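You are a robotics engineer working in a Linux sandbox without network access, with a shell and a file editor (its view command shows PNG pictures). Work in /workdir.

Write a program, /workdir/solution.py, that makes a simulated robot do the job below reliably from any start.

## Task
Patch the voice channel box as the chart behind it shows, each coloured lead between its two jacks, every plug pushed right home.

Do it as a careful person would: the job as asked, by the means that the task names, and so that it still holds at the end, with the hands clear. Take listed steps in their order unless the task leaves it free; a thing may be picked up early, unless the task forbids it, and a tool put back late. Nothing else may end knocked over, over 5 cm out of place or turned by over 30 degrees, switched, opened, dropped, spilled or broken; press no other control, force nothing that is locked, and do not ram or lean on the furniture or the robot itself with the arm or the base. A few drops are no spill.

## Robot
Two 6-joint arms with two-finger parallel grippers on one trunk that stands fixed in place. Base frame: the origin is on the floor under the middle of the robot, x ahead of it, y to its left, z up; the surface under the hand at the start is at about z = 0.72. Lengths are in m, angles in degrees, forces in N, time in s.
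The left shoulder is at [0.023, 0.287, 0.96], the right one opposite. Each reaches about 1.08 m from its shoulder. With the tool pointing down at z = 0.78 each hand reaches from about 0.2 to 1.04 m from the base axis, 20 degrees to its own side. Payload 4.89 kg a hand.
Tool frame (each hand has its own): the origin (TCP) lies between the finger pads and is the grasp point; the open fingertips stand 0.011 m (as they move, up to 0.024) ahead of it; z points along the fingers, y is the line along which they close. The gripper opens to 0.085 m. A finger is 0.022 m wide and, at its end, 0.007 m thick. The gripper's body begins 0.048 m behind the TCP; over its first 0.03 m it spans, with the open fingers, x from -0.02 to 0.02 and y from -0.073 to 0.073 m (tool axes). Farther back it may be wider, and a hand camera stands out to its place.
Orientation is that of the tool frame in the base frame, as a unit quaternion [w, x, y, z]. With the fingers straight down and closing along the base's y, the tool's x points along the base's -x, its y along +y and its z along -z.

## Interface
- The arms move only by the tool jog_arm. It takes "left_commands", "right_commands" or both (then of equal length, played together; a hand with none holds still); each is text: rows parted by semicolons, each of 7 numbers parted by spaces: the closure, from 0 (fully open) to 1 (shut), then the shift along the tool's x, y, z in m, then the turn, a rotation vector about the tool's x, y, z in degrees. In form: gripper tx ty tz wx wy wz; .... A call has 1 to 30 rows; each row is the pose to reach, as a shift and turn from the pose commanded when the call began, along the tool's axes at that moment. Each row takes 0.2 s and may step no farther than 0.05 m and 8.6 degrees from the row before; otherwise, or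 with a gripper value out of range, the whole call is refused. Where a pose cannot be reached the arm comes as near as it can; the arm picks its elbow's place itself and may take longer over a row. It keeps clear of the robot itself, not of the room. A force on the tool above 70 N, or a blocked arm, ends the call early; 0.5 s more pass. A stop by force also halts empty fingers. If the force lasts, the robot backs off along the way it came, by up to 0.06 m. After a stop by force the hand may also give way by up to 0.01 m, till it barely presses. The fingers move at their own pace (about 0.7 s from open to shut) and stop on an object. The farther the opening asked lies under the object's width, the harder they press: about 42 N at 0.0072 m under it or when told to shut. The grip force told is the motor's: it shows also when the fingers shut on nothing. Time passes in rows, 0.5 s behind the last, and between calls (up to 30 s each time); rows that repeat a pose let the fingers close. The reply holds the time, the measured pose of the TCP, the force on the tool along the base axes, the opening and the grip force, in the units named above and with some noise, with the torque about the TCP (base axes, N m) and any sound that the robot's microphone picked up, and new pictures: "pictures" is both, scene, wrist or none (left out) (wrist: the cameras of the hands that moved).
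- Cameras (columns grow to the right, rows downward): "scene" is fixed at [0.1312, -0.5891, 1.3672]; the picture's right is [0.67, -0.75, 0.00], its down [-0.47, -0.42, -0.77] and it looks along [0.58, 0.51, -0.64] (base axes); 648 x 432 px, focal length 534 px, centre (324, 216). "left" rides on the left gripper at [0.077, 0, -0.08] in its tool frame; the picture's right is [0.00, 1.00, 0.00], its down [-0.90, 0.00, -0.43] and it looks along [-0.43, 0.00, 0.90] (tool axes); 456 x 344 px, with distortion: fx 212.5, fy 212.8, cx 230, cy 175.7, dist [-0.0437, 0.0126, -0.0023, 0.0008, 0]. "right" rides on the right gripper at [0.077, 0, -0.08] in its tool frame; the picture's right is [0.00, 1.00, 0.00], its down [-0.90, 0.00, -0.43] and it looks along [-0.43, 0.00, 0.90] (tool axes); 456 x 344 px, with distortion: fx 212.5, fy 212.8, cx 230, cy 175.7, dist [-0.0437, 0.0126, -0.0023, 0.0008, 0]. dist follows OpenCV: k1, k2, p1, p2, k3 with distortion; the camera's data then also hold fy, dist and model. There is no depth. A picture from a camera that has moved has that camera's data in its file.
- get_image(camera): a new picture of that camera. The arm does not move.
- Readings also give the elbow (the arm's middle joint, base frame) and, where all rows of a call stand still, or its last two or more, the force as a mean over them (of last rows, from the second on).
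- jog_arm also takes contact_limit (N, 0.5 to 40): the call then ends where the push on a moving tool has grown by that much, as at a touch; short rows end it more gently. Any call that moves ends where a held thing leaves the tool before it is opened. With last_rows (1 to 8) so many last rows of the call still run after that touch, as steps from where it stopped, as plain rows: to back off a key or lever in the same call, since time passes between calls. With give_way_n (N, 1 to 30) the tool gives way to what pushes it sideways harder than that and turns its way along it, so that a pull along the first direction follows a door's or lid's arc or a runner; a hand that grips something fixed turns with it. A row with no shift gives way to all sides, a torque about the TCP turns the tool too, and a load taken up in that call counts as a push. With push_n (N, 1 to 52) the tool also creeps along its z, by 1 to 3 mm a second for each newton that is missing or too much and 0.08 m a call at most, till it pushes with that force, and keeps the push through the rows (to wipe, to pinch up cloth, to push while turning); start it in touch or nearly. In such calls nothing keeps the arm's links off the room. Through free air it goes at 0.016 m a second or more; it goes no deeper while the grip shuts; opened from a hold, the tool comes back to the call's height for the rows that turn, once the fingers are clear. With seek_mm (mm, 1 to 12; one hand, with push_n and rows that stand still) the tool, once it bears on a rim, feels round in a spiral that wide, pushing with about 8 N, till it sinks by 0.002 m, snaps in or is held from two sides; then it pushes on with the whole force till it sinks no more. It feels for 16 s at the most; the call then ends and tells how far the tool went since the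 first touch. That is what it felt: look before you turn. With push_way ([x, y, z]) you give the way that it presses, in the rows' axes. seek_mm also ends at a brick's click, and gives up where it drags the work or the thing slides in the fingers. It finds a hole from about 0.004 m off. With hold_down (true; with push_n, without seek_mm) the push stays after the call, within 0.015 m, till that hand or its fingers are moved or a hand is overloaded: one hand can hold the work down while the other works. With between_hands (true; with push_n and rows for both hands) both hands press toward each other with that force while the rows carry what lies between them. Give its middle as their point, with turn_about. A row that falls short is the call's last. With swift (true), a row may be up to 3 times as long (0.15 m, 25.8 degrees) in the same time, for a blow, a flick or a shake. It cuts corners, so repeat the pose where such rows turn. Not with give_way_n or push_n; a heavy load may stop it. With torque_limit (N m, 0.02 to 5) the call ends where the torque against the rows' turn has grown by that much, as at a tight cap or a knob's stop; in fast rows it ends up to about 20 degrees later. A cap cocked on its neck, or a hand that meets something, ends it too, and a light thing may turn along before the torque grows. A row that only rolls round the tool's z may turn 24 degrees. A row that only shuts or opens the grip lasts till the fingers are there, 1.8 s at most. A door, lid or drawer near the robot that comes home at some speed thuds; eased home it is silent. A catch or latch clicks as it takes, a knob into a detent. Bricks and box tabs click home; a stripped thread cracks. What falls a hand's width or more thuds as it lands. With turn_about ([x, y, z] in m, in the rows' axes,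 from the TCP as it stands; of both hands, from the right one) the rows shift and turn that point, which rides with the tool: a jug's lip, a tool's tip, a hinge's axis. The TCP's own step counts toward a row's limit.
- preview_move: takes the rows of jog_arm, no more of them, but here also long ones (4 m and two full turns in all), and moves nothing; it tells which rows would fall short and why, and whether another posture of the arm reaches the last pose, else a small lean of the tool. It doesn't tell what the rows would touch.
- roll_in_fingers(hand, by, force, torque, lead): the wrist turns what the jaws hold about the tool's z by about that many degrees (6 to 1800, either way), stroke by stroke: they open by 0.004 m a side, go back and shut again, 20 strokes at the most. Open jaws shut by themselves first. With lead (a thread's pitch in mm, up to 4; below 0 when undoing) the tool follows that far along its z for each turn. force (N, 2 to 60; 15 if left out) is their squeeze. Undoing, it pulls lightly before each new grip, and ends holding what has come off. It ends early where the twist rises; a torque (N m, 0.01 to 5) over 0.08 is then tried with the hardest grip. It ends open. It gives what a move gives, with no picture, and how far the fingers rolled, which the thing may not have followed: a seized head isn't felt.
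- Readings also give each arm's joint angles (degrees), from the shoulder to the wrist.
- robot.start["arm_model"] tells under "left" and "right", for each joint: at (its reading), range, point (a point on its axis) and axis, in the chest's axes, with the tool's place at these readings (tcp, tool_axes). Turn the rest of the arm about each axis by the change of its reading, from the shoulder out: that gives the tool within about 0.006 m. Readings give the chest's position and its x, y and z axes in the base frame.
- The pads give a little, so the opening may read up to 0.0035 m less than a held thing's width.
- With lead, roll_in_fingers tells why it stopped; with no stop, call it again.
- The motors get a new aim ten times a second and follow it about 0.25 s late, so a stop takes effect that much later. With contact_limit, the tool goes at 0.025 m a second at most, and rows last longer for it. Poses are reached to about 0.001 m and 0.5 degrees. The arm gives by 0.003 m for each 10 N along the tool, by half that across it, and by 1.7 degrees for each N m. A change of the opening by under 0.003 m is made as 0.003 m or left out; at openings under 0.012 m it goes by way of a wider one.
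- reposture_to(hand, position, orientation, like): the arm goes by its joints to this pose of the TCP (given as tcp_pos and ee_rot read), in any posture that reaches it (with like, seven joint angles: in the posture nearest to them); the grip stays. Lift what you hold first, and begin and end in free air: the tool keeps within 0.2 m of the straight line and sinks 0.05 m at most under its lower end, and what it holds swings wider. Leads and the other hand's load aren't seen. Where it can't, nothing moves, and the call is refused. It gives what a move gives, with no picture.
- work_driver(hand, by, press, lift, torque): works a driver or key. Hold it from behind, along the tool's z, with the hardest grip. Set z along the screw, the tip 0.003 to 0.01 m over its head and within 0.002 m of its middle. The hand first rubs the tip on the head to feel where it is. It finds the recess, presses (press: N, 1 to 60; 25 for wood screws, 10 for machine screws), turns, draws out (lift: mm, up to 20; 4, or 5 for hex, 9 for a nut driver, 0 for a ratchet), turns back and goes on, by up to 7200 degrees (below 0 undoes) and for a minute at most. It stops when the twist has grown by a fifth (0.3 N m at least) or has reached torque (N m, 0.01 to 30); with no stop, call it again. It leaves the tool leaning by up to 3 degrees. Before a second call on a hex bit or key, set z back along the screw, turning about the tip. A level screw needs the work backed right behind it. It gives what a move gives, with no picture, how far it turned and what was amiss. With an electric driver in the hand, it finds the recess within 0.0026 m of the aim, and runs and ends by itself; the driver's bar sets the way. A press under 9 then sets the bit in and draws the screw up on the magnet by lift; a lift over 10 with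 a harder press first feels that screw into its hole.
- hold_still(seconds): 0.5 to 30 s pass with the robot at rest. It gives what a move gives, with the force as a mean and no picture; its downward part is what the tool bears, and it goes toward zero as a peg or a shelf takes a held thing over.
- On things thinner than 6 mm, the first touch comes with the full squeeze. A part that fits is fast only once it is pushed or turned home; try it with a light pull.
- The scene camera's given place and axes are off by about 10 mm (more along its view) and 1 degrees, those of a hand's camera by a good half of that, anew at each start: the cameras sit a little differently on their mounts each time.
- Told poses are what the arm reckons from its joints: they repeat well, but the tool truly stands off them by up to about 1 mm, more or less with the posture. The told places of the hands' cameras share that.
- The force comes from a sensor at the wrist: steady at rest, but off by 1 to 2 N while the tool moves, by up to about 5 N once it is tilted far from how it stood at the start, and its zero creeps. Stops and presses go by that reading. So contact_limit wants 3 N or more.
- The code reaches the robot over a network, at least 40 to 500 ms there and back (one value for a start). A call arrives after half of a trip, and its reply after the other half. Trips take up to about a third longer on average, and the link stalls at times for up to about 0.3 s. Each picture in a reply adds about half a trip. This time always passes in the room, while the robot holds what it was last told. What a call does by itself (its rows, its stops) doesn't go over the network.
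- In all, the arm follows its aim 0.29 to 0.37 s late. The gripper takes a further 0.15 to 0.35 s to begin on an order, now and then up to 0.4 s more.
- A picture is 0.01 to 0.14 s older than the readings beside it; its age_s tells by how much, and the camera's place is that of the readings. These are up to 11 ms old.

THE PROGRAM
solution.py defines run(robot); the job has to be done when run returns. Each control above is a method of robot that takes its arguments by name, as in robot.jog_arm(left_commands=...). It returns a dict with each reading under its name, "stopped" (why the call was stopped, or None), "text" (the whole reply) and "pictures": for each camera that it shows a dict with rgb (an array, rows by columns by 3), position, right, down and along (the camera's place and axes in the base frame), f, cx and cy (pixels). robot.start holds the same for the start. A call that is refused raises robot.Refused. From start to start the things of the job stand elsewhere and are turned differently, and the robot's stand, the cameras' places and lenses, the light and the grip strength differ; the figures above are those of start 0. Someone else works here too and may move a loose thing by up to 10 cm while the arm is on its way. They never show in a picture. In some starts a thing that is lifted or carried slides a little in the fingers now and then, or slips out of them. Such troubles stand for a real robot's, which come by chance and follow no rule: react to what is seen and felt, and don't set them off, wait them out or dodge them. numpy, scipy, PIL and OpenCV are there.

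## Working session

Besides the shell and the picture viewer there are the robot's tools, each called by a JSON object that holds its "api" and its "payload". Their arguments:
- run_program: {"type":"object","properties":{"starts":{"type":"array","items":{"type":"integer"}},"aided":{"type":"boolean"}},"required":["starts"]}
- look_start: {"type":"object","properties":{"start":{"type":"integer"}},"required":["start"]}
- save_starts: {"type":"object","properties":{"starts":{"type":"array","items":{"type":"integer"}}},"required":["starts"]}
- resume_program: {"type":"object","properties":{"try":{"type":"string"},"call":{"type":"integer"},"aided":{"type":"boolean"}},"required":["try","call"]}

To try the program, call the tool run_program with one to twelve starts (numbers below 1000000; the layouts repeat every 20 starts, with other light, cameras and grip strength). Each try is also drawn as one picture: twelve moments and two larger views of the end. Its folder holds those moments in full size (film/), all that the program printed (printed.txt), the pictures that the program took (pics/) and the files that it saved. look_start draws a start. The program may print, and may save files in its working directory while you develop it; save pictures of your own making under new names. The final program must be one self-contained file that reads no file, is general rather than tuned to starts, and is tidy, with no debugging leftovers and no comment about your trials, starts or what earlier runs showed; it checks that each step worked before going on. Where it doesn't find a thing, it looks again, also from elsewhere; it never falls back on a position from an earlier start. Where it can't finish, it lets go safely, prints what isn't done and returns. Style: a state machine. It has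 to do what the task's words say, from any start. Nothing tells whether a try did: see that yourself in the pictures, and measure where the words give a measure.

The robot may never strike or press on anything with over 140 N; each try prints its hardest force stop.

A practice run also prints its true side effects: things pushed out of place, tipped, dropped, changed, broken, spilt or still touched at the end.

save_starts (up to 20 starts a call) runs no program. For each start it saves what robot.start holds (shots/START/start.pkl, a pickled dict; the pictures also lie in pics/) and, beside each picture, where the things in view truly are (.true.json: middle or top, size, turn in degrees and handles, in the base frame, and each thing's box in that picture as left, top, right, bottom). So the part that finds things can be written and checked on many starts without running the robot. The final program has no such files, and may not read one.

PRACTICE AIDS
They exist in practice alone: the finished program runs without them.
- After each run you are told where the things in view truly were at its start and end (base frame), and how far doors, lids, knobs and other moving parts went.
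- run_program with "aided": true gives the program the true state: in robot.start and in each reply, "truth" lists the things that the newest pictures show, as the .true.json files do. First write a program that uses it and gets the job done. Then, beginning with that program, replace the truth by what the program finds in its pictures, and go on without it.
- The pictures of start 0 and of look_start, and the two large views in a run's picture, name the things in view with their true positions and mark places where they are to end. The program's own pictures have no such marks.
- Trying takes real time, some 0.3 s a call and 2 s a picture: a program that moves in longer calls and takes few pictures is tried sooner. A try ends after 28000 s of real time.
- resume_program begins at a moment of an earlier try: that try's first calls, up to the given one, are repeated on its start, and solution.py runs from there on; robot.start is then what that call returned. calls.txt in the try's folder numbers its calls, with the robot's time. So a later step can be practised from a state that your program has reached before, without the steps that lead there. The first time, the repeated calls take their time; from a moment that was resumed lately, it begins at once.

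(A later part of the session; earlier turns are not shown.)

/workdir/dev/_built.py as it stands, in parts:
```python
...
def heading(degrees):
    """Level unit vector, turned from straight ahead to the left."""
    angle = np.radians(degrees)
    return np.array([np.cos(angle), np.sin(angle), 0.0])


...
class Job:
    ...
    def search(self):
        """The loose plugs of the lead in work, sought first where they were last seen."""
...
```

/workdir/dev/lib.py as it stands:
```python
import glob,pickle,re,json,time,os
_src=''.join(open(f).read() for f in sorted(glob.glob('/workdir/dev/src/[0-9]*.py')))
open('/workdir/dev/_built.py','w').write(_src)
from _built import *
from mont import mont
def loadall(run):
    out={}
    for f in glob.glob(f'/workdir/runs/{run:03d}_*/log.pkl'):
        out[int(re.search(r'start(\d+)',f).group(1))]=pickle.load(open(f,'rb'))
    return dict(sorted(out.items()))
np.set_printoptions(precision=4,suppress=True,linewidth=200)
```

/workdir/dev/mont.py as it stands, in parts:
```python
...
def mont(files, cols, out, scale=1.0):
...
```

```bash
cd /workdir/dev; cat src/80_job.py; cat devtail.py; cat resume.py
```

```text
# ---------------------------------------------------------------- the job

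class Job:
    """The state machine: each state is a method that does one step and returns the next state."""

    def __init__(self, robot):
        self.arms = {hand: Arm(robot, hand) for hand in HANDS}
        self.room = Room()
        self.wiring = {}
        self.home = set()
        self.last_seen = {}
        self.tries = Counter()
        self.colour = self.jack = self.grasp = self.arm = self.held = self.seat = self.once_gripped = None

    # ------------------------------------------------------------ helpers

    def other(self, arm):
        return self.arms[HANDS[arm.hand == HANDS[0]]]

    def arm_near(self, place):
        return self.arms["left" if place[1] > 0 else "right"]

    def anchor(self):
        """The jack in which the other plug of the lead in work stands, or None."""
        return next((jack for jack in self.wiring[self.colour] if jack in self.room.seated and jack != self.jack), None)

    def depth(self):
        """How far the held plug's tip should be under the panel."""
        return self.seat.place[2] + PIN - self.arm.pose.place[2]

    def before_box(self):
        """The pose in front of the box from which the hand goes to its seat."""
        return self.seat.shifted(UP * 0.05 - heading(self.seat.yaw) * (0.13 - ROW_V[self.jack[0]]))

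    def travel(self, arm, goal):
        return all(arm.move(pose) for pose in route(self.room, arm, goal, self.other(arm)))

    def park(self, arm):
        goal = Pose(PARKING_PLACE * [1.0, SIDE[arm.hand], 1.0], 0.0, 0.0)
        return arm.pose.steps_to(goal, 0.01, 3.0) < 1 or self.travel(arm, goal)

    def look(self, arm, target, distance, yaw, tilt):
        """A picture of target from about this distance, or from farther where the hand needs more room."""
        self.park(self.other(arm))
        arm.closure = 0.0
        poses = [camera_pose(target, distance + farther, yaw, tilt + steeper)
                 for farther in (0.0, 0.03, 0.06, 0.10, 0.14) for steeper in (0, 10, 20)]
        gaps = [min(self.room.clearance(arm.hand, pose, FULL_OPENING, True), 0.015) for pose in poses]
        if max(gaps) > 0:
            self.travel(arm, poses[int(np.argmax(gaps))])
        return arm.view()

    def look_twice(self, arm, target, distance, yaw=0.0):
        yaw -= 15 * SIDE[arm.hand]
        target = target + heading(yaw) * 0.1 * distance
        return [self.look(arm, target, distance, yaw, tilt) for tilt in (5, 33)]

    def loose_plugs(self, views, middle, half, least):
        plugs = find_plugs(views, self.colour, middle, half, least)
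        seated = [self.room.box.jack(jack) + UP * SHOULDER for jack in self.room.seated]
        return [plug for plug in plugs if self.room.to_box(plug.point(np.array([0.0, SHOULDER]))).min() > 0.003
                and self.room.to_chart(plug.middle) > 0.008 and plug.middle[2] > TABLE_Z
                and (plug.middle[2] < TABLE_Z + 0.015 or plug.score > least + 0.08)
                and all(np.linalg.norm(plug.middle - place) > 0.02 for place in seated)]

    def search(self):
        """The loose plugs of the lead in work, sought first where they were last seen."""
        middle = self.room.box.middle
        places = [np.array([middle[0] + x, middle[1] + y, TABLE_Z])
                  for x, y in ((-0.05, 0.24), (-0.05, -0.24), (-0.18, 0.0), (0.05, 0.0))]
        if self.colour in self.last_seen:
            places.insert(0, self.last_seen[self.colour])
        yaw = (0, 35, -35)[self.tries["search", self.colour] % 3]
        for place in places:
            views = self.look_twice(self.arm_near(place), place, 0.38, yaw)
            self.room.map_table(views, self.colour)
            for rough in self.loose_plugs(views, place, (0.24, 0.28), 0.6)[:3]:
                views = self.look_twice(self.arm_near(rough.middle), rough.middle, 0.23, yaw)
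                plugs = self.loose_plugs(views, rough.middle, (0.09, 0.09), 0.8)
                if plugs:
                    self.last_seen[self.colour] = plugs[0].middle
                    return plugs
        return []

    # ------------------------------------------------------------ states

    def find_box(self):
        for hand, (y, tilt) in itertools.product(HANDS[::-1], ((0.0, 25), (0.12, 35), (-0.12, 15))):
            arm = self.arms[hand]
            self.room.box = find_box(self.look(arm, np.array([0.72, y, TABLE_Z]), 0.44, 0.0, tilt))
            if self.room.box is not None:
                return self.calibrate
        return self.finish

    def read_chart(self):
        box = self.room.box
        for hand, (yaw, tilt) in itertools.product(HANDS, ((0, 65), (20, 70), (-20, 60))):
            view = self.look(self.arms[hand], box.middle + [0.22, 0.0, 0.13], 0.42, yaw, tilt)
            chart = find_chart(view, box)
            self.room.chart = chart or self.room.chart
            wiring = chart and read_wiring(view, chart)
            if wiring:
                self.wiring = {colour: wiring[colour] for colour in patching_order(wiring)}
                return self.survey
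        return self.finish

    def calibrate(self):
        for hand in HANDS[::-1]:
            arm, box = self.arms[hand], self.room.box
            views, panels, result = [], [], None
            for yaw, tilt in ((0, 8), (35, 25), (0, 50), (-35, 25), (20, 40), (-20, 40), (0, 20)):
                view = self.look(arm, box.middle, 0.23, box.yaw + yaw, tilt)
                panel = find_box(view)
                if panel is not None:
                    views.append(view)
                    panels.append(panel)
                result = calibrate(views, panels) if len(views) >= 4 else None
                if result is not None:
                    break
            if result is None:
                return self.retry("calibrate", 3, self.find_box)
            arm.mount, self.room.box = result
        return self.read_chart

    def survey(self):
        found = []
        for arm in self.arms.values():
            place = self.room.box.middle + [-0.06, 0.26 * SIDE[arm.hand], -PANEL_HEIGHT]
            views = self.look_twice(arm, place, 0.42)
            self.room.map_table(views)
            for self.colour in COLOURS:
                found += self.loose_plugs(views, place, (0.24, 0.28), 0.75)
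        self.last_seen = {plug.colour: plug.middle for plug in sorted(found, key=lambda plug: plug.score)}
        return self.choose

    def retry(self, what, most, state):
        self.tries[what] += 1
        return state if self.tries[what] <= most else self.finish

    def choose(self):
        """Picks the next jack: a lead's empty ones first, then those whose plug is not home."""
        for colour, jacks in self.wiring.items():
            left = sorted((jack for jack in jacks if jack not in self.home),
                          key=lambda jack: (jack in self.room.seated, jack[0] != FIRST_ROW))
            if left and self.tries[colour] < MOST_TRIES:
                self.colour, self.jack = colour, left[0]
                self.tries[colour] += 1
                self.tries["regrip"] = 0
                return self.check_box
        return self.finish

    def check_box(self):
        """Looks at the box, which may have been moved, and at the table in front of it."""
        box = self.room.box
        arm = self.arm_near(self.last_seen.get(self.colour, box.middle))
        view = self.look(arm, box.middle - heading(box.yaw) * 0.05, 0.36, box.yaw, 22)
        self.room.map_table([view], self.colour)
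        panel = find_box(view, box)
        if panel is None or panel.gap_to(box) > 0.0015:
            return self.measure_box
        return self.fetch()

    def measure_box(self):
        for (yaw, tilt), arm in itertools.product(((0, 15), (30, 25), (-30, 25)), self.arms.values()):
            rough = find_box(self.look(arm, self.room.box.middle, 0.40, yaw, tilt))
            panel = rough and find_box(self.look(arm, rough.middle, 0.24, rough.yaw + yaw, tilt), rough)
            if panel is not None:
                self.room.box = panel
                break
        return self.fetch()

    def fetch(self):
        self.once_gripped = self.push
        return self.reach_in if self.jack in self.room.seated else self.locate

    def locate(self):
        self.grasp = best_grasp(self.room, self.search(), HANDS)
        if self.grasp is not None:
            self.arm = self.arms[self.grasp.hand]
            return self.aim
        self.tries["search", self.colour] += 1
        if self.anchor() is not None and self.tries["search", self.colour] % 2 == 0:
            self.jack, self.once_gripped = self.anchor(), self.unplug
            return self.reach_in
        return self.choose

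    def aim(self):
        """Measures the chosen plug from close by and brings the open hand before it."""
        arm, grasp = self.arm, self.grasp
        self.park(self.other(arm))
        arm.closure = 0.0
        views = [arm.view() for pose in side_lookouts(self.room, grasp) if self.travel(arm, pose)]
        if not self.travel(arm, grasp.lookout().shifted(UP * 0.04)) or not arm.feel(grasp.lookout(), 6):
            return self.withdraw
        views.append(arm.view())
        plug = measure_plug(views, grasp.plug) if len(views) > 1 else fit_plug(views, grasp.plug, False)
        if plug.score < 0.7 or np.linalg.norm(plug.middle - grasp.plug.middle) > 0.012:
            return self.withdraw
        self.grasp = grasp.fitted_to(plug)
        return self.take

    def take(self):
        arm, pose = self.arm, self.grasp.pose
        arm.grip(GRASP_OPENING)
        if not arm.feel(pose.shifted(UP * 0.02), 6):
            return self.withdraw
        arm.feel(pose.shifted(-UP * 0.003), 4, 0.002)
        short = arm.pose.place[2] - pose.place[2]
        if short > 0.004:
            return self.withdraw
        arm.move(pose.shifted(UP * max(short + 0.0012, 0.0)))
        arm.grip(0.0)
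        self.held = arm.pose.to_tool(self.grasp.plug)
        self.held.middle[1] = 0.0
        if not arm.holds_something() or not arm.feel(arm.pose.shifted(UP * 0.06), 8):
            return self.let_go
        return self.carry if self.grasp.direct and arm.holds_plug() else self.stage

    def withdraw(self):
        self.arm.feel(self.arm.pose.backed(0.03).shifted(UP * 0.06), 8)
        return self.choose

    def let_go(self):
        self.last_seen[self.colour] = self.arm.pose.place * [1, 1, 0] + UP * TABLE_Z
        self.arm.grip(max(GRASP_OPENING, self.arm.opening + 0.01))
        return self.withdraw

    def put_down(self):
        """After a carry that was stopped: lowers what the hand still holds until it touches, and lets go."""
        arm = self.arm
        if arm.holds_something():
            lower = [arm.pose.shifted(-UP * drop) for drop in np.arange(0.0, arm.pose.place[2] - TABLE_Z, 0.01)]
            clear = list(itertools.takewhile(lambda pose: self.room.clearance(arm.hand, pose, arm.opening) > 0.01, lower))
            arm.feel_along(clear[-1:], 5)
        return self.let_go

    def lay_other_end(self, goal, landing):
        """Lifts the lead clear of the table and lowers it till its other plug touches down at landing."""
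        arm = self.arm
        here = arm.pose.place
        hang = Pose(np.r_[here[:2], HANG_HEIGHT], goal.yaw, goal.pitch)
        over = Pose(np.r_[landing[:2] - heading(goal.yaw)[:2] * 0.05, HANG_HEIGHT], goal.yaw, goal.pitch)
        if not (arm.feel_along([arm.pose.raised_to(0.95), hang], 12) and arm.move(over, 0.012)):
            return False
        arm.stand(10)
        return arm.move(over.shifted(UP * (TABLE_Z + 0.26 - HANG_HEIGHT)), 0.015)

    def stage(self):
        """Lays the held plug in front of the box, where it can be taken directly."""
        arm, held = self.arm, self.held
        rest = best_of(resting_places(self.room, self.colour, self.anchor() or self.jack))
        yaw = own_yaw(arm.hand, bearing(-rest.way * np.sign(held.way[0])))
        pitch = -np.degrees(np.arctan(held.way[2] / held.way[0]))
        goal = pose_with(held.middle, rest.middle, yaw, pitch)
        if self.anchor() is None:
            aside = np.sign(np.cross(rest.way, arm.pose.place - rest.middle)[2]) * np.cross(UP, rest.way)
            lifted = self.lay_other_end(goal, rest.point(-0.04) + aside * 0.14)
        else:
            lifted = arm.feel_along([arm.pose.raised_to(0.90), goal.raised_to(0.90)], 12)
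        if not (lifted and arm.feel(goal.shifted(UP * 0.04), 12)):
            return self.put_down
        arm.feel(goal.shifted(-UP * 0.002), 4)
        return self.let_go

    def carry(self):
        """Brings the held plug over its jack, with its cord out of the way."""
        arm, box = self.arm, self.room.box
        if self.anchor() is None:
            self.seat, rest = seat_and_rest(self.room, arm.hand, self.held, self.jack)
            self.last_seen[self.colour] = rest.middle
            if not self.lay_other_end(self.seat, rest.point(0.02)):
                return self.put_down
            way = [self.before_box(), self.seat.shifted(UP * LIFT_OVER_JACK - heading(self.seat.yaw) * 0.06)]
        else:
            self.seat = best_of(seats(self.room, arm.hand, self.held, self.jack))
            behind = heading(box.yaw) * (ROW_V[self.jack[0]] + 0.07)
            between = (box.jack(self.anchor()) - box.jack(self.jack)) @ box.axes()[0] * box.axes()[0] / 2
            way = [self.before_box().shifted(UP * 0.07), self.seat.shifted(between + behind / 2 + UP * 0.18),
                   self.seat.shifted(between + behind + UP * 0.11), self.seat.shifted(UP * 0.09)]
        if arm.feel_along(way + [self.seat.shifted(UP * LIFT_OVER_JACK)], 12) and arm.holds_plug():
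            return self.enter
        return self.back_out

    def back_out(self):
        """Takes a plug that would not go in away from the box, to be grasped anew."""
        arm = self.arm
        if not arm.holds_something():
            return self.let_go
        arm.feel_along([arm.pose.raised_to(self.seat.place[2] + 0.09), self.before_box().shifted(UP * 0.04)], 12)
        return self.stage

    def enter(self):
        """Feels for the jack's mouth; each try allows for another turn of the plug in the fingers."""
        arm, held, yaw = self.arm, self.held, self.seat.yaw
        search = MouthSearch()
        arm.heard = ""
        for _ in range(8):
            ahead, aside = search.best()
            self.held = Plug(held.colour, held.middle, Rotation.from_rotvec([0.0, ahead / TIP, 0.0]).apply(held.way))
            self.seat = upright_pose(self.held, self.room.box.jack(self.jack) + heading(yaw + 90) * aside, yaw)
            above = self.seat.shifted(UP * (PIN + 0.005))
            if not arm.feel(above, 9):
                break
            arm.feel(above.shifted(-UP * 0.015), 9, 0.001)
            if self.depth() > 0.007:
                return self.push
            if not arm.holds_plug():
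                break
            search.missed(ahead, aside, self.depth())
            arm.move(above)
        return self.back_out

    def push(self):
        arm = self.arm
        arm.feel(Pose(arm.told_place - UP * (PIN + 0.008 - self.depth()), self.seat.yaw, self.seat.pitch), 27, 0.002)
        depth = self.depth()
        if depth < 0.010 and arm.holds_plug():
            return self.back_out
        self.room.seated[self.jack] = self.colour
        if "snap" in arm.heard:
            self.home.add(self.jack)
            return self.release
        self.tries["regrip"] += 1
        return self.regrip if self.tries["regrip"] <= 2 else self.release

    def regrip(self):
        """Lets the plug stand in its jack and takes it anew, squarely and high enough to push it home."""
        arm = self.arm
        depth = min(self.depth(), 0.023)
        arm.grip(RELEASE_OPENING)
        self.held = squarely_held(self.colour)
        self.seat = upright_pose(self.held, self.room.box.jack(self.jack), self.seat.yaw)
        arm.feel(self.seat.shifted(UP * (PIN - depth)), 8)
        self.once_gripped = self.push
        return self.grip_standing

    def reach_in(self):
        """Brings the open fingers round a plug that stands in its jack."""
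        self.held = squarely_held(self.colour)
        self.arm, self.seat = best_of((merit, (arm, seat)) for arm in self.arms.values()
                                      for merit, seat in seats(self.room, arm.hand, self.held, self.jack))
        arm, around = self.arm, self.seat.shifted(UP * (0.0 if self.jack in self.home else 0.006))
        self.park(self.other(arm))
        arm.heard = ""
        if not self.travel(arm, self.before_box().shifted(UP * 0.08)):
            return self.withdraw
        arm.grip(GRASP_OPENING)
        if not arm.feel_along([around.backed(0.04).shifted(UP * 0.02 - heading(around.yaw) * 0.04),
                               around.backed(0.03), around], 8):
            return self.release
        return self.grip_standing

    def grip_standing(self):
        self.arm.grip(0.0)
        if self.arm.opening > 0.005:
            return self.once_gripped
        self.home.discard(self.jack)
        self.room.seated.pop(self.jack)
        return self.release

    def unplug(self):
        """Draws a plug out again, so that its lead can be lifted and laid anew."""
        arm = self.arm
        if not arm.feel(self.seat.shifted(UP * LIFT_OVER_JACK), 35, 0.002):
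            return self.release
        self.home.discard(self.jack)
        self.room.seated.pop(self.jack)
        return self.carry

    def release(self):
        arm = self.arm
        arm.grip(RELEASE_OPENING)
        arm.feel(arm.pose.backed(0.04), 8)
        arm.feel(arm.pose.shifted(UP * 0.03 - heading(arm.pose.yaw) * 0.06), 8)
        arm.feel(arm.pose.shifted(UP * 0.06 - heading(arm.pose.yaw) * 0.02), 8)
        return self.choose

    def finish(self):
        for arm in self.arms.values():
            self.park(arm)
        return None

    def run(self):
        state = self.find_box
        while state is not None:
            state = state()


def run(robot):
    Job(robot).run()


# ======== development wrapper
import pickle, time, traceback, os
np.set_printoptions(precision=4, suppress=True, linewidth=200)
DEV = dict(scene=False, stop_after=None, peek=('enter', 'regrip', 'back_out', 'put_down', 'grip_standing'))
class Rec:
    def __init__(s, robot):
        s.r = robot; s.start = robot.start; s.Refused = robot.Refused; s.log = []; s.clock = 0; s.n = 0; s.tag = ''; s.notes = open('notes.txt', 'w'); s.job = None
    def say(s, *a):
        print(f'[{s.n} {s.clock:.0f}s]', *a, file=s.notes, flush=True)
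    def jog_arm(s, **k):
        rep = s.r.jog_arm(**k); s.n += 1; s.clock = rep['clock']
        h = 'left' if 'left_commands' in k else 'right'
        s.log.append((s.n, s.tag, h, {a: b for a, b in rep.items() if a != 'text'}))
        if (rep['stopped'] or rep.get('heard')) and not (s.tag in ('take', 'stage', 'enter') and k.get('contact_limit') in (4, 9) and 'as much' in (rep['stopped'] or '') and not rep.get('heard')):
            s.say('  !', s.tag, h, rep[h + '_tcp_pos'], 'F', rep[h + '_force'], 'open', rep[h + '_opening'], 'lim', k.get('contact_limit'), rep.get('heard', ''), (rep['stopped'] or '').replace('the force on the tool changed by as much as was asked', 'contact').split('; the commanded')[0])
        return rep
    def get_image(s, **k):
        rep = s.r.get_image(**k); s.n += 1
        j = s.job
        s.log.append((s.n, s.tag, k['camera'], {**{a: b for a, b in rep.items() if a != 'text'}, 'ctx': dict(
            colour=j.colour, jack=j.jack, holder=j.arm and j.arm.hand, held=j.held and (j.held.middle.copy(), j.held.way.copy()), seated=dict(j.room.seated), home=set(j.home), seat=j.seat and (j.seat.place, j.seat.yaw, j.seat.pitch), last_seen=dict(j.last_seen), covered=np.packbits(j.room.covered),
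            box=j.room.box and (j.room.box.middle, j.room.box.yaw), chart=j.room.chart and (j.room.chart.middle, j.room.chart.yaw),
            arms={h: (a.pose.place, a.pose.yaw, a.pose.pitch, a.mount, a.opening) for h, a in j.arms.items()})}))
        return rep
    def __getattr__(s, name):
        return getattr(s.r, name)
def _wrap(name, rec, fmt):
    f = globals()[name]
    def g(*a, **k):
        r = f(*a, **k); rec.say('   ', name, fmt(r, *a)); return r
    globals()[name] = g
def _pl(p): return f'({p.middle[0]:.3f},{p.middle[1]:.3f},{p.middle[2]:.3f} b{bearing(p.way):.0f} e{np.degrees(np.arcsin(p.way[2])):.0f} s{p.score:.2f})'
def _true(rec, job):
    r = [e[3] for e in rec.log if 'clock' in e[3]][-1] if rec.log else {}
    T = [t for t in r.get('truth', []) if t['name'] == f'{job.colour} jumper plug']
    if not T or job.jack is None or job.arm is None: return ''
    j = job.room.box.jack(job.jack); t = min(T, key=lambda t: np.linalg.norm(t['centre'] - j)); d = (t['centre'] - j) * 1e3
    return f"true {d @ heading(job.arm.pose.yaw):.1f} {d @ heading(job.arm.pose.yaw + 90):.1f} {d[2]:.1f} tilt {t['tilt']} pitch {job.arm.pose.pitch:.0f}"
def _near(rec, p):
    r = [e[3] for e in rec.log if 'truth' in e[3]]
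    T = [t for t in r[-1]['truth'] if t['name'] == f'{p.colour} jumper plug'] if r else []
    if not T: return ''
    c = p.point(0.0135); t = min(T, key=lambda t: np.linalg.norm(t['centre'] - c)); d = (t['centre'] - c) * 1e3; side = unit(np.cross(UP, p.way))
    return f"err along {d @ p.way:.1f} side {d @ side:.1f} up {d @ np.cross(p.way, side):.1f} rise {t['tilt'] - 90 - p.rise():.0f}"
def run(robot):
    rec = Rec(robot); job = Job(rec); rec.job = job
    _wrap('best_grasp', rec, lambda g, room, plugs, *a: ' '.join(map(_pl, plugs)) + ' -> ' + (g and f'{g.hand} {_pl(g.plug)} pitch {g.pose.pitch:.0f} yaw {g.pose.yaw:.0f} direct {g.direct} merit {g.merit:.2f}' or 'None'))
    _wrap('seat_and_rest', rec, lambda r, room, *a: f'turn {r[0].yaw - room.box.yaw:.0f} rest {_pl(r[1])} rel {wrapped(bearing(-r[1].way) - r[0].yaw):.0f}')
    _wrap('measure_plug', rec, lambda p, v, *a: f'{len(v)} {_pl(p)} ' + _near(rec, p))
    _wrap('find_plugs', rec, lambda r, v, c, *a: c + ' ' + ' '.join(map(_pl, r)))
    _m = MouthSearch.missed
    def missed(self, *a):
        rec.say('    missed', np.round(np.array(a) * 1e3, 1), _true(rec, job)); _m(self, *a)
    MouthSearch.missed = missed
    globals().get('dev_setup', lambda *a: None)(rec, job)
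    counts = Counter()
    try:
        state = globals().get('dev_first', lambda j: j.find_box)(job)
        while state is not None:
            rec.tag = state.__name__; counts[rec.tag] += 1
            if rec.tag in DEV['peek'] and job.arm: job.arm.view()
            if rec.tag not in ('choose', 'check_box', 'aim', 'take', 'withdraw'): rec.say(rec.tag, job.colour, job.jack, _true(rec, job) if rec.tag in ('enter', 'push', 'release', 'regrip', 'grip_standing', 'back_out', 'unplug') else '')
            state = state()
            if DEV['stop_after'] and counts[DEV['stop_after'][0]] >= DEV['stop_after'][1]: break
    except Exception:
        traceback.print_exc(file=rec.notes); print(traceback.format_exc()[-600:])
    finally:
        rec.notes.close()
        print('home', len(job.home), 't', round(rec.clock), *[f'{k} {v}' for k, v in counts.items() if k in ('locate', 'stage', 'put_down', 'back_out', 'regrip', 'reach_in', 'unplug', 'measure_box', 'take_cord')])
        for e in rec.log:
            for p in e[3].get('pictures', {}).values(): p.pop('rgb', None) if DEV.get('light') else None
        pickle.dump((robot.start, rec.log), open('log.pkl', 'wb'))
import glob
def restore(job, run):
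    """Takes the job's state from the newest picture before the resumed moment."""
    start = job.arms['left'].robot.start
    for f in glob.glob(f'/workdir/runs/{run:03d}_*/log.pkl'):
        st, log = pickle.load(open(f, 'rb'))
        hit = [k for k, e in enumerate(log) if abs(e[3].get('clock', -9) - start['clock']) < 0.8 and all(np.allclose(e[3][h + '_tcp_pos'], start[h + '_tcp_pos'], atol=0.002) for h in HANDS)]
        if hit: break
    else: raise RuntimeError('no match')
    c = [e[3]['ctx'] for e in log[:hit[-1] + 2] if 'ctx' in e[3]][-1]
    job.colour, job.jack = c['colour'], c['jack']
    job.room.seated = dict(c['seated']); job.room.box = Panel(*c['box']); job.room.chart = Panel(*c['chart'], CHART_SLOPE, CHART_SCALE)
    job.wiring = {'blue':[('OUT',3),('IN',5)],'white':[('OUT',4),('IN',3)],'yellow':[('OUT',2),('IN',4)],'red':[('OUT',0),('IN',2)]}
    for h, a in job.arms.items():
        a.mount = c['arms'][h][3]; a.closure = 1.0 if a.opening < 0.017 else float(np.clip(1 - a.opening / 0.085, 0, 1))
    job.arm = job.arms[c['holder']]; job.held = c['held'] and Plug(job.colour, *c['held'])
    job.home = set(c.get('home', c['seated'])); job.seat = c.get('seat') and Pose(*c['seat']); job.last_seen = dict(c.get('last_seen', {}))
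    for e in log[:hit[-1] + 1]:
        if e[1] in ('survey', 'check_box') and 'ctx' in e[3]: job.room.map_table([View(e[3]['pictures'][e[2]], e[3]['ctx']['arms'][e[2]][3])], job.colour)
def report(job, tag):
    arm = job.arm; r = [e[3] for e in arm.robot.log if 'clock' in e[3]][-1]; h = arm.hand
    j = job.room.box.jack(job.jack); est = arm.pose.to_room(job.held); f = heading(arm.pose.yaw); side = heading(arm.pose.yaw + 90)
    T = [t for t in r.get('truth', []) if t['name'] == job.colour + ' jumper plug']
    t = min(T, key=lambda t: np.linalg.norm(t['centre'] - j)) if T else None
    F = np.array(r.get(h + '_mean force', r[h + '_force'])); M = np.array(r[h + '_torque']); tip = est.point(TIP) - j
    print(f"{tag:8s} t{r['clock']:.0f} tip {tip@f*1e3:5.1f} {tip@side*1e3:5.1f} {tip[2]*1e3:5.1f} pitch {arm.pose.pitch:.1f} F {F@f:5.1f} {F@side:5.1f} {F[2]:5.1f} M {M@side:5.2f} op {arm.opening*1e3:.1f}",
          t and f"true c {(t['centre']-j)@f*1e3:.1f} {(t['centre']-j)[2]*1e3:.1f} tilt {t['tilt']}", arm.heard, (arm.stopped or '')[:20], [v for k, v in r.items() if 'went' in k], file=arm.robot.notes)
```

```bash
cd /workdir/dev; cat tops.py sh.py crop.py lg.py; ls ../runs | tail -30; ls ../runs/015_start2; python3 tops.py 15 2,4,6,8 6
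```

```text
# tops.py run(s) counts : rectified check_box views with that many seated plugs
from lg import *
import sys
ims=[]; counts=[int(c) for c in sys.argv[2].split(',')]
for run in sys.argv[1].split(','):
  for s,(st,log) in loadall(int(run)).items():
    for k in counts:
        im=np.zeros((200,250,3),np.uint8)
        for n,tag,h,r in log:
            if tag in('check_box','inspect') and 'ctx' in r and len(r['ctx']['seated'])==k:
                c=r['ctx']; v=View(r['pictures'][h],c['arms'][h][3]); box=Panel(*c['box'])
                g=uv_grid(0.175,0.14,0.0014)[:200,:250]+[0.02,0.01]
                im=np.clip(v.sample(v.rgb,box.point(g)+UP*0.01),0,255).astype(np.uint8)[...,::-1].copy(); break
        cv2.putText(im,f's{s} n{k}',(3,14),0,0.5,(0,255,255),1); ims.append(im)
mont(ims,int(sys.argv[3]),'z.png',1.0)
# sh.py run start tags cols scale [first last] : pictures taken in those states
from lg import *
import sys
run,start=int(sys.argv[1]),int(sys.argv[2]); tags=sys.argv[3].split(','); cols=int(sys.argv[4]); sc=float(sys.argv[5])
lo,hi=(int(sys.argv[6]),int(sys.argv[7])) if len(sys.argv)>6 else (0,10**6)
st,log=load(run,start); ims=[]
for n,tag,h,r in log:
    if (tag in tags or tags==['all']) and lo<=n<=hi and h in r.get('pictures',{}) and 'rgb' in r['pictures'][h]:
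        i=np.asarray(r['pictures'][h]['rgb'])[...,::-1]
        i=np.ascontiguousarray(i[::-1,::-1]) if h!='scene' else cv2.resize(i,(456,304),interpolation=cv2.INTER_AREA)
        cv2.putText(i,f'{n} {tag} {h}',(3,14),0,0.5,(0,255,255),1); ims.append(i)
mont(ims,cols,'z.png',sc); print(len(ims))
# crop.py run start tag cols scale x0 x1 y0 y1
from lg import *
import sys
run,start=int(sys.argv[1]),int(sys.argv[2]); tags=sys.argv[3].split(','); cols=int(sys.argv[4]); sc=float(sys.argv[5]); x0,x1,y0,y1=map(int,sys.argv[6:10])
st,log=load(run,start); ims=[]
for n,tag,h,r in log:
    if tag in tags and h in r.get('pictures',{}):
        i=np.ascontiguousarray(np.asarray(r['pictures'][h]['rgb'])[::-1,::-1,::-1][y0:y1,x0:x1])
        cv2.putText(i,f'{len(ims)}:{n}',(3,14),0,0.5,(0,255,255),1); ims.append(i)
mont(ims,cols,'z.png',sc); print(len(ims))
from lib import *
def load(run,start=None):
    f=glob.glob(f'/workdir/runs/{run:03d}_start{"*" if start is None else start}/log.pkl')[0]
    return pickle.load(open(f,'rb'))
def truths(r,name): return [t for t in r.get('truth',[]) if name in t['name']]
005_start19
005_start2
005_start4
005_start5
005_start6
005_start7
005_start9
006_start0
007_start0
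007_start18
007_start5
008_start18
009_start5
010_start0
011_start18
012_start0
013_start18
014_start0
014_start1
014_start18
014_start5
015_start0
015_start1
015_start2
015_start3
015_start4
015_start5
016_start2
017_start2
018_start3
calls.txt
film
film.png
log.pkl
notes.txt
pics
printed.txt
solution.py
```

View /workdir/dev/z.png

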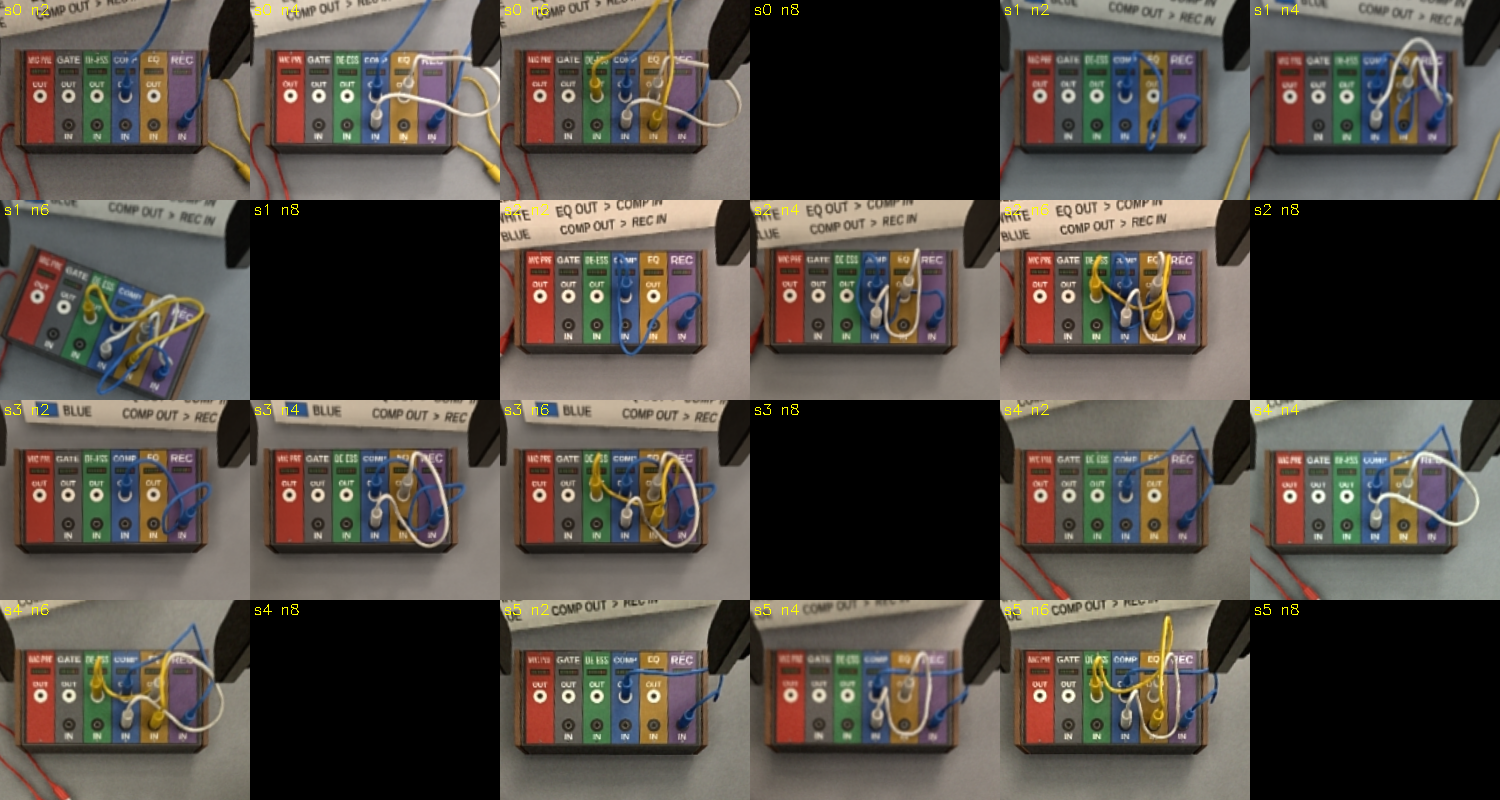

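View /workdir/runs/015_start0/film.png

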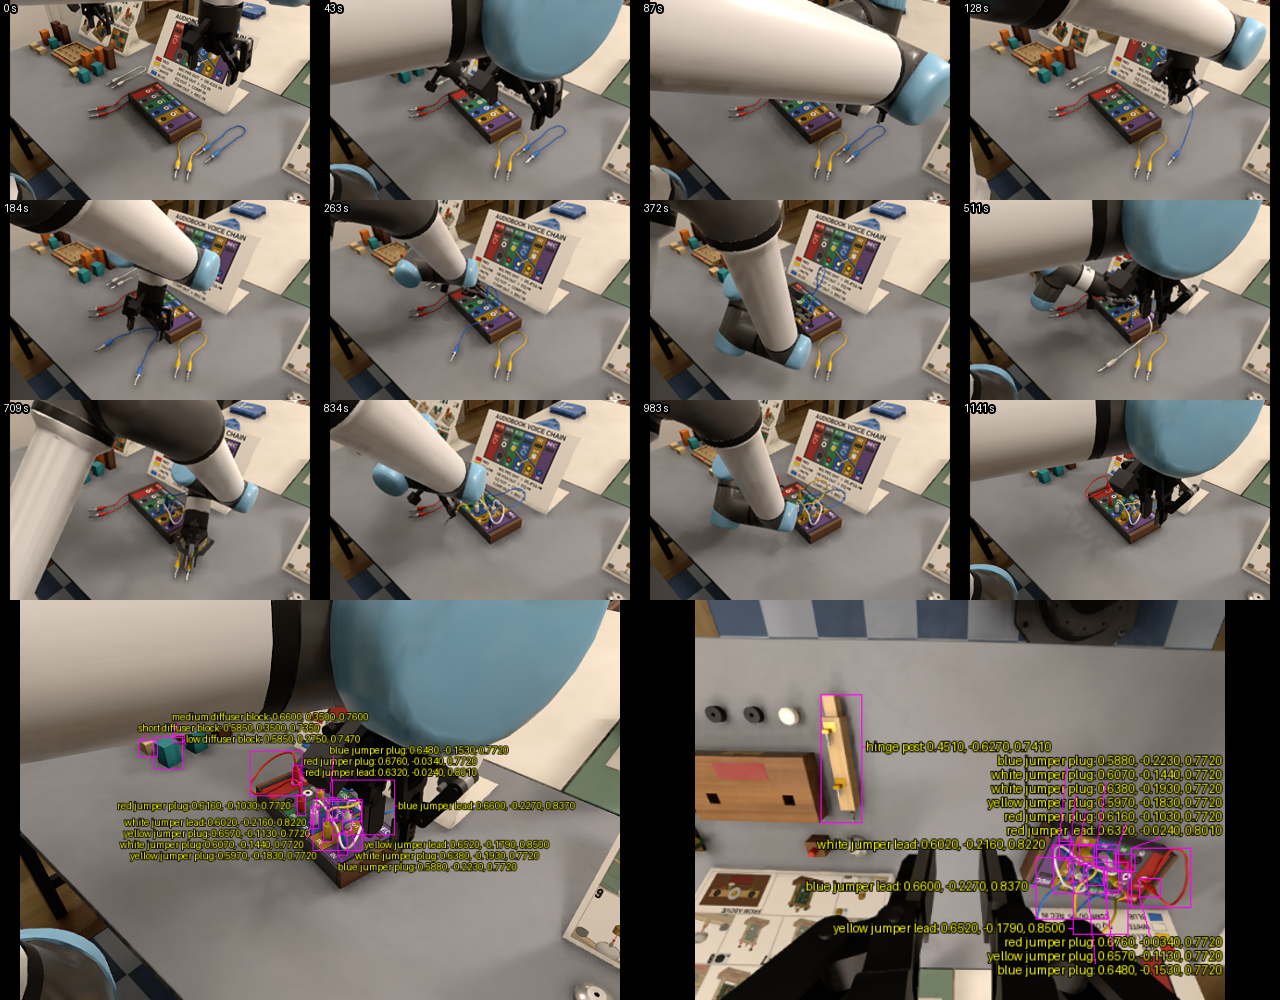

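```bash
cd /workdir/dev; cat > t6.py <<'E'
from lg import *
import sys,re
run=int(sys.argv[1])
for s,(st,log) in loadall(run).items():
    notes=open(f'/workdir/runs/{run:03d}_start{s}/notes.txt').read().split('\n')
    T=[]
    for e in [ (0,0,0,st)]+log[:60]:
        T+=[t for t in e[3].get('truth',[]) if 'jumper plug' in t['name']]
    col=None; seen=set(); out={}
    for l in notes:
        m=re.search(r'\] (locate|stage|carry|put_down|back_out) (\w+) \((.*)\)',l)
        if m:
            col=m.group(2)
            if m.group(1)!='locate': out.setdefault(col,[]).append(m.group(1))
        m=re.search(r'best_grasp.*-> (\w+) \(([-.\d]+),([-.\d]+),([-.\d]+) b([-\d]+)',l)
        if m and col not in seen:
            seen.add(col); p=np.array([float(m.group(k)) for k in (2,3,4)]); way=heading(float(m.group(5)))
            c=[np.array(t['centre']) for t in T if t['name'].startswith(col)]
            far=max(c,key=lambda q:abs(np.cross(-way,q-p)[2]))
            out.setdefault(col,[]).append('partner '+('L' if np.cross(-way,far-p)[2]>0 else 'R')+f'{abs(np.cross(-way,far-p)[2])*1e3:.0f}')
        m=re.search(r'seat_and_rest turn ([-\d]+).*rel ([-\d]+)',l)
        if m: out[col].append(f"turn {m.group(1)} rest {'R' if int(m.group(2))>0 else 'L'}{abs(int(m.group(2)))}")
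    for c in out: print(s,c,*out[c],sep=' | ')
E
python3 t6.py 15
```

```text
0 | blue | partner L83 | stage | carry | turn -40 rest R70 | carry
0 | white | partner L36 | carry | turn -30 rest R72 | carry
0 | yellow | partner L35 | carry | turn -45 rest R63 | carry
0 | red | partner L35 | carry | turn 25 rest L73 | carry
1 | blue | partner L142 | carry | turn 40 rest L70 | carry
1 | white | partner L37 | stage | carry | turn -25 rest R43 | carry
1 | yellow | partner L35 | carry | turn -45 rest R63 | carry
1 | red | partner L36 | carry | turn 25 rest L73 | carry
2 | blue | partner L181 | carry | turn 40 rest L70 | carry
2 | white | partner L37 | carry | turn -15 rest R81 | carry
2 | yellow | partner R37 | stage | carry | turn -45 rest R63 | carry
2 | red | partner R35 | stage | carry | turn 25 rest L73 | carry
3 | blue | partner L35 | carry | turn -40 rest R70 | carry
3 | white | partner L37 | stage | carry | turn -15 rest R81 | carry
3 | yellow | partner R37 | stage | carry | turn -45 rest R63 | carry
3 | red | partner R35 | stage | carry | turn 5 rest L71 | carry
4 | blue | partner L105 | carry | turn 40 rest L70 | put_down | carry | turn -40 rest R70 | carry
4 | white | partner L37 | carry | turn -15 rest R75 | carry
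4 | yellow | partner R37 | stage | carry | turn -45 rest R63 | carry
4 | red | partner R35 | carry | turn 25 rest L73 | put_down | carry | turn 25 rest L73 | back_out | stage | carry | turn 15 rest L69 | carry
5 | blue | partner R36 | carry | turn -40 rest R70 | carry
5 | white | partner L36 | stage | carry | turn -15 rest R81 | carry
5 | yellow | partner R36 | stage | carry | turn -45 rest R63 | carry
5 | red | partner R36 | stage | carry | turn 15 rest L69 | carry
```

```bash
cd /workdir/runs; for s in 0 1 2 3 4 5; do echo "== $s"; grep -E "best_grasp|seat_and_rest|\] (stage|put_down)" 015_start$s/notes.txt | sed -e 's/ direct / d/; s/ merit.*//; s/ e-\?[0-9]* s[0-9.]*//g; s/,0\.7[0-9]* / /g; s/ \+/ /g' | cut -c1-130 | head -18; done
```

```text
== 0
[41 94s] best_grasp (0.619,-0.351 b172) (0.614,-0.387 b172) -> right (0.619,-0.351 b172) pitch 0 yaw -8 dFalse
[54 120s] stage blue ('OUT', 3) 
[76 187s] best_grasp (0.409,-0.250 b-152) -> right (0.409,-0.250 b-152) pitch -45 yaw 28 dTrue
[89 214s] seat_and_rest turn -40 rest (0.427,-0.219 b-163) rel 70
[121 307s] best_grasp (0.459,-0.179 b-163) -> right (0.459,-0.179 b-163) pitch -45 yaw 17 dTrue
[168 427s] best_grasp (0.671,0.170 b-180) (0.671,0.134 b180) -> left (0.671,0.134 b180) pitch -35 yaw -0 dTrue
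[181 454s] seat_and_rest turn -30 rest (0.437,-0.304 b-151) rel 72
[218 564s] best_grasp (0.452,-0.257 b172) -> right (0.452,-0.257 b172) pitch -40 yaw -8 dTrue
[264 677s] best_grasp (0.521,-0.353 b-152) (0.504,-0.321 b-152) -> right (0.521,-0.353 b-152) pitch -45 yaw 28 dTrue
[281 712s] seat_and_rest turn -45 rest (0.428,-0.132 b-175) rel 63
[310 802s] best_grasp (0.473,-0.130 b153) -> right (0.473,-0.130 b153) pitch -35 yaw -27 dTrue
[349 904s] best_grasp (0.511,0.067 b151) (0.493,0.036 b150) -> right (0.493,0.036 b150) pitch -45 yaw -30 dTrue
[363 937s] seat_and_rest turn 25 rest (0.565,0.168 b119) rel -73
[398 1039s] best_grasp (0.579,0.146 b123) -> right (0.579,0.146 b123) pitch -45 yaw -57 dTrue
== 1
[41 86s] best_grasp (0.541,-0.071 b-170) (0.548,-0.106 b-170) -> right (0.541,-0.071 b-170) pitch -45 yaw 10 dTrue
[54 114s] seat_and_rest turn 40 rest (0.516,0.077 b158) rel -70
[85 210s] best_grasp (0.553,-0.010 b119) -> right (0.553,-0.010 b119) pitch -45 yaw -61 dTrue
[130 325s] best_grasp (0.800,0.313 b147) (0.780,0.282 b147) -> left (0.780,0.282 b147) pitch 0 yaw -33 dFalse
[143 351s] stage white ('OUT', 4) 
[167 424s] best_grasp (0.501,-0.084 b-171) -> right (0.501,-0.084 b-171) pitch -45 yaw 9 dTrue
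[180 451s] seat_and_rest turn -25 rest (0.528,-0.150 b-154) rel 43
[208 531s] best_grasp (0.557,-0.129 b-138) -> right (0.557,-0.129 b-138) pitch -45 yaw 42 dTrue
[248 628s] best_grasp (0.575,-0.181 b165) (0.566,-0.216 b165) -> right (0.566,-0.216 b165) pitch -45 yaw -15 dTrue
[265 661s] seat_and_rest turn -45 rest (0.516,-0.069 b-154) rel 63
[294 747s] best_grasp (0.536,-0.026 b-143) -> left (0.536,-0.026 b-143) pitch -45 yaw 37 dTrue
[346 868s] best_grasp (0.603,0.215 b158) (0.590,0.184 b165) -> left (0.590,0.184 b165) pitch -35 yaw -15 dTrue
[359 895s] seat_and_rest turn 25 rest (0.601,0.319 b119) rel -73
[390 985s] best_grasp (0.628,0.283 b132) -> left (0.628,0.283 b132) pitch -45 yaw -48 dTrue
== 2
[41 95s] best_grasp (0.475,-0.092 b141) (0.498,-0.064 b141) -> right (0.498,-0.064 b141) pitch -45 yaw -39 dTrue
[54 125s] seat_and_rest turn 40 rest (0.519,0.148 b141) rel -70
[84 221s] best_grasp (0.525,0.089 b135) -> right (0.525,0.089 b135) pitch -45 yaw -45 dTrue
[133 352s] best_grasp (0.625,0.335 b168) (0.618,0.300 b168) -> left (0.618,0.300 b168) pitch -45 yaw -12 dTrue
[146 382s] seat_and_rest turn -15 rest (0.565,-0.230 b-123) rel 81
[197 521s] best_grasp (0.601,-0.185 b-144) -> right (0.601,-0.185 b-144) pitch -40 yaw 36 dTrue
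[531 1372s] best_grasp (0.719,-0.322 b-158) (0.706,-0.288 b-158) -> right (0.706,-0.288 b-158) pitch 0 yaw 22 dFalse
[544 1399s] stage yellow ('OUT', 2) 
[569 1480s] best_grasp (0.473,-0.067 b-150) -> left (0.473,-0.067 b-150) pitch -45 yaw 30 dTrue
[586 1521s] seat_and_rest turn -45 rest (0.476,0.008 b-171) rel 63
[624 1628s] best_grasp (0.503,0.027 b-162) -> left (0.503,0.027 b-162) pitch -45 yaw 18 dTrue
[678 1762s] best_grasp (0.693,0.237 b146) (0.672,0.207 b145) -> left (0.693,0.237 b146) pitch 0 yaw -34 dFalse
[693 1794s] stage red ('OUT', 0) 
[715 1860s] best_grasp (0.504,0.190 b129) (0.489,0.161 b171) -> left (0.489,0.161 b171) pitch -45 yaw -9 dTrue
[728 1889s] seat_and_rest turn 25 rest (0.592,0.318 b123) rel -73
[766 1999s] best_grasp (0.619,0.334 b73) -> left (0.619,0.334 b73) pitch -45 yaw -107 dTrue
== 3
[47 115s] best_grasp (0.555,-0.223 b-141) (0.533,-0.195 b-141) -> right (0.555,-0.223 b-141) pitch -35 yaw 39 dTrue
[60 144s] seat_and_rest turn -40 rest (0.489,-0.200 b-145) rel 70
[95 255s] best_grasp (0.511,-0.198 b-70) -> right (0.511,-0.198 b-70) pitch -45 yaw 110 dTrue
[470 1162s] best_grasp (0.680,0.281 b-178) (0.678,0.318 b-177) -> left (0.680,0.281 b-178) pitch -15 yaw 2 dFalse
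[485 1194s] stage white ('OUT', 4) 
[515 1291s] best_grasp (0.446,-0.132 b-178) -> right (0.446,-0.132 b-178) pitch -45 yaw 2 dTrue
[528 1321s] seat_and_rest turn -15 rest (0.606,-0.327 b-109) rel 81
[565 1438s] best_grasp (0.628,-0.277 b-129) -> right (0.628,-0.277 b-129) pitch -42 yaw 51 dTrue
[613 1570s] best_grasp (0.682,-0.344 b156) (0.667,-0.377 b156) -> right (0.682,-0.344 b156) pitch 0 yaw -24 dFalse
[626 1599s] stage yellow ('OUT', 2) 
[654 1688s] best_grasp (0.480,-0.189 b-135) -> right (0.480,-0.189 b-135) pitch -45 yaw 45 dTrue
[669 1721s] seat_and_rest turn -45 rest (0.462,-0.117 b-157) rel 63
[704 1832s] best_grasp (0.486,-0.090 b-151) -> right (0.486,-0.090 b-151) pitch -45 yaw 29 dTrue
[777 2012s] best_grasp (0.588,0.160 b178) (0.590,0.195 b179) -> left (0.590,0.195 b179) pitch 0 yaw -1 dFalse
[790 2040s] stage red ('OUT', 0) 
[812 2108s] best_grasp (0.449,0.136 b136) (0.435,0.037 b-159) -> left (0.435,0.037 b-159) pitch -45 yaw 21 dTrue
[825 2139s] seat_and_rest turn 5 rest (0.557,0.255 b119) rel -71
[864 2253s] best_grasp (0.594,0.175 b136) -> left (0.594,0.175 b136) pitch -40 yaw -44 dTrue
== 4
[41 98s] best_grasp (0.527,-0.084 b168) (0.520,-0.120 b168) -> right (0.520,-0.120 b168) pitch -40 yaw -12 dTrue
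[54 128s] seat_and_rest turn 40 rest (0.480,0.026 b156) rel -70
[57 136s] put_down blue ('OUT', 3) 
[75 180s] best_grasp (0.498,-0.012 b144) -> right (0.498,-0.012 b144) pitch -40 yaw -36 dTrue
[88 211s] seat_and_rest turn -40 rest (0.429,-0.120 b-161) rel 70
[117 303s] best_grasp (0.433,-0.111 b-146) -> right (0.433,-0.111 b-146) pitch -45 yaw 34 dTrue
[158 415s] best_grasp (0.533,0.219 b-169) (0.544,0.188 b-153) -> left (0.544,0.188 b-153) pitch -45 yaw 27 dTrue
[171 445s] seat_and_rest turn -15 rest (0.487,-0.259 b-131) rel 75
[209 563s] best_grasp (0.524,-0.223 b-153) -> right (0.524,-0.223 b-153) pitch -35 yaw 27 dTrue
[251 678s] best_grasp (0.737,-0.280 b-175) (0.741,-0.316 b-175) -> right (0.737,-0.280 b-175) pitch 0 yaw 5 dFalse
[264 706s] stage yellow ('OUT', 2) 
[289 790s] best_grasp (0.421,-0.110 b-150) -> right (0.421,-0.110 b-150) pitch -45 yaw 30 dTrue
[304 824s] seat_and_rest turn -45 rest (0.427,-0.033 b-173) rel 63
[333 914s] best_grasp (0.456,-0.013 b-166) -> left (0.456,-0.013 b-166) pitch -45 yaw 14 dTrue
[374 1025s] best_grasp (0.514,0.107 b-153) (0.533,0.079 b-149) -> left (0.514,0.107 b-153) pitch -45 yaw 27 dTrue
[387 1056s] seat_and_rest turn 25 rest (0.554,0.272 b121) rel -73
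[391 1069s] put_down red ('OUT', 0) 
[403 1091s] best_grasp (0.419,0.005 b-117) -> left (0.419,0.005 b-117) pitch -37 yaw 63 dTrue
== 5
[47 127s] best_grasp (0.551,-0.097 b-166) (0.560,-0.132 b-165) -> right (0.551,-0.097 b-166) pitch -40 yaw 14 dTrue
[60 158s] seat_and_rest turn -40 rest (0.505,-0.144 b-158) rel 70
[95 275s] best_grasp (0.511,-0.148 b-144) -> right (0.511,-0.148 b-144) pitch -45 yaw 36 dTrue
[147 418s] best_grasp (0.708,0.293 b-168) (0.716,0.258 b-168) -> left (0.716,0.258 b-168) pitch 0 yaw 12 dFalse
[162 453s] stage white ('OUT', 4) 
[191 553s] best_grasp (0.476,-0.068 b171) -> right (0.476,-0.068 b171) pitch -35 yaw -9 dTrue
[204 586s] seat_and_rest turn -15 rest (0.591,-0.293 b-122) rel 81
[249 725s] best_grasp (0.631,-0.250 b-142) -> right (0.631,-0.250 b-142) pitch -40 yaw 38 dTrue
[297 866s] best_grasp (0.715,-0.367 b174) (0.711,-0.403 b174) -> right (0.715,-0.367 b174) pitch 0 yaw -6 dFalse
[310 897s] stage yellow ('OUT', 2) 
[335 983s] best_grasp (0.520,-0.184 b-127) -> right (0.520,-0.184 b-127) pitch -45 yaw 53 dTrue
[350 1019s] seat_and_rest turn -45 rest (0.498,-0.057 b-170) rel 63
[391 1148s] best_grasp (0.523,-0.035 b-163) -> left (0.523,-0.035 b-163) pitch -45 yaw 17 dTrue
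[430 1261s] best_grasp (0.560,0.192 b-141) (0.582,0.164 b-141) -> left (0.560,0.192 b-141) pitch 0 yaw 39 dFalse
[443 1294s] stage red ('OUT', 0) 
[465 1362s] best_grasp (0.597,0.163 b103) (0.509,0.101 b-179) -> left (0.509,0.101 b-179) pitch -45 yaw 1 dTrue
[478 1394s] seat_and_rest turn 15 rest (0.627,0.267 b118) rel -69
[518 1515s] best_grasp (0.651,0.190 b127) -> left (0.651,0.190 b127) pitch -35 yaw -53 dTrue
```

```bash
cd /workdir/dev; cat > t7.py <<'E'
from lg import *
import sys
run=int(sys.argv[1]); ims=[]
for s,(st,log) in loadall(run).items():
    last={}
    for e in log:
        for t in e[3].get('truth',[]):
            if 'jumper lead' in t['name']: last[t['name']]=t
    print(s,[ (k.split()[0],t['centre'][2],t.get('size')) for k,t in last.items()])
    if s>=2:
      for n,tag,h,r in log:
        if 'ctx' in r and len(r['ctx']['seated'])==6 and tag in('check_box','enter'):
            i=np.ascontiguousarray(np.asarray(r['pictures'][h]['rgb'])[::-1,::-1,::-1]); cv2.putText(i,f'{s} {n} {tag}',(3,14),0,0.5,(0,255,255),1); ims.append(i)
            if tag=='enter': break
print(t)
mont(ims,4,'z.png',0.9)
E
python3 t7.py 15
```

```text
0 [('red', 0.801, None), ('yellow', 0.85, None), ('white', 0.822, None), ('blue', 0.837, None)]
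1 [('red', 0.801, None), ('yellow', 0.825, None), ('white', 0.813, None), ('blue', 0.808, None)]
2 [('red', 0.801, None), ('yellow', 0.804, None), ('white', 0.795, None), ('blue', 0.791, None)]
3 [('red', 0.794, None), ('yellow', 0.802, None), ('white', 0.805, None), ('blue', 0.8, None)]
4 [('red', 0.852, None), ('yellow', 0.804, None), ('white', 0.805, None), ('blue', 0.803, None)]
5 [('red', 0.794, None), ('yellow', 0.824, None), ('white', 0.795, None), ('blue', 0.793, None)]
{'name': 'medium diffuser block', 'centre': [0.71, 0.45, 0.76], 'size': [0.038, 0.038, 0.08], 'yaw': -87.0, 'tilt': 0, 'foot_top_z': [0.72, 0.8]}
```

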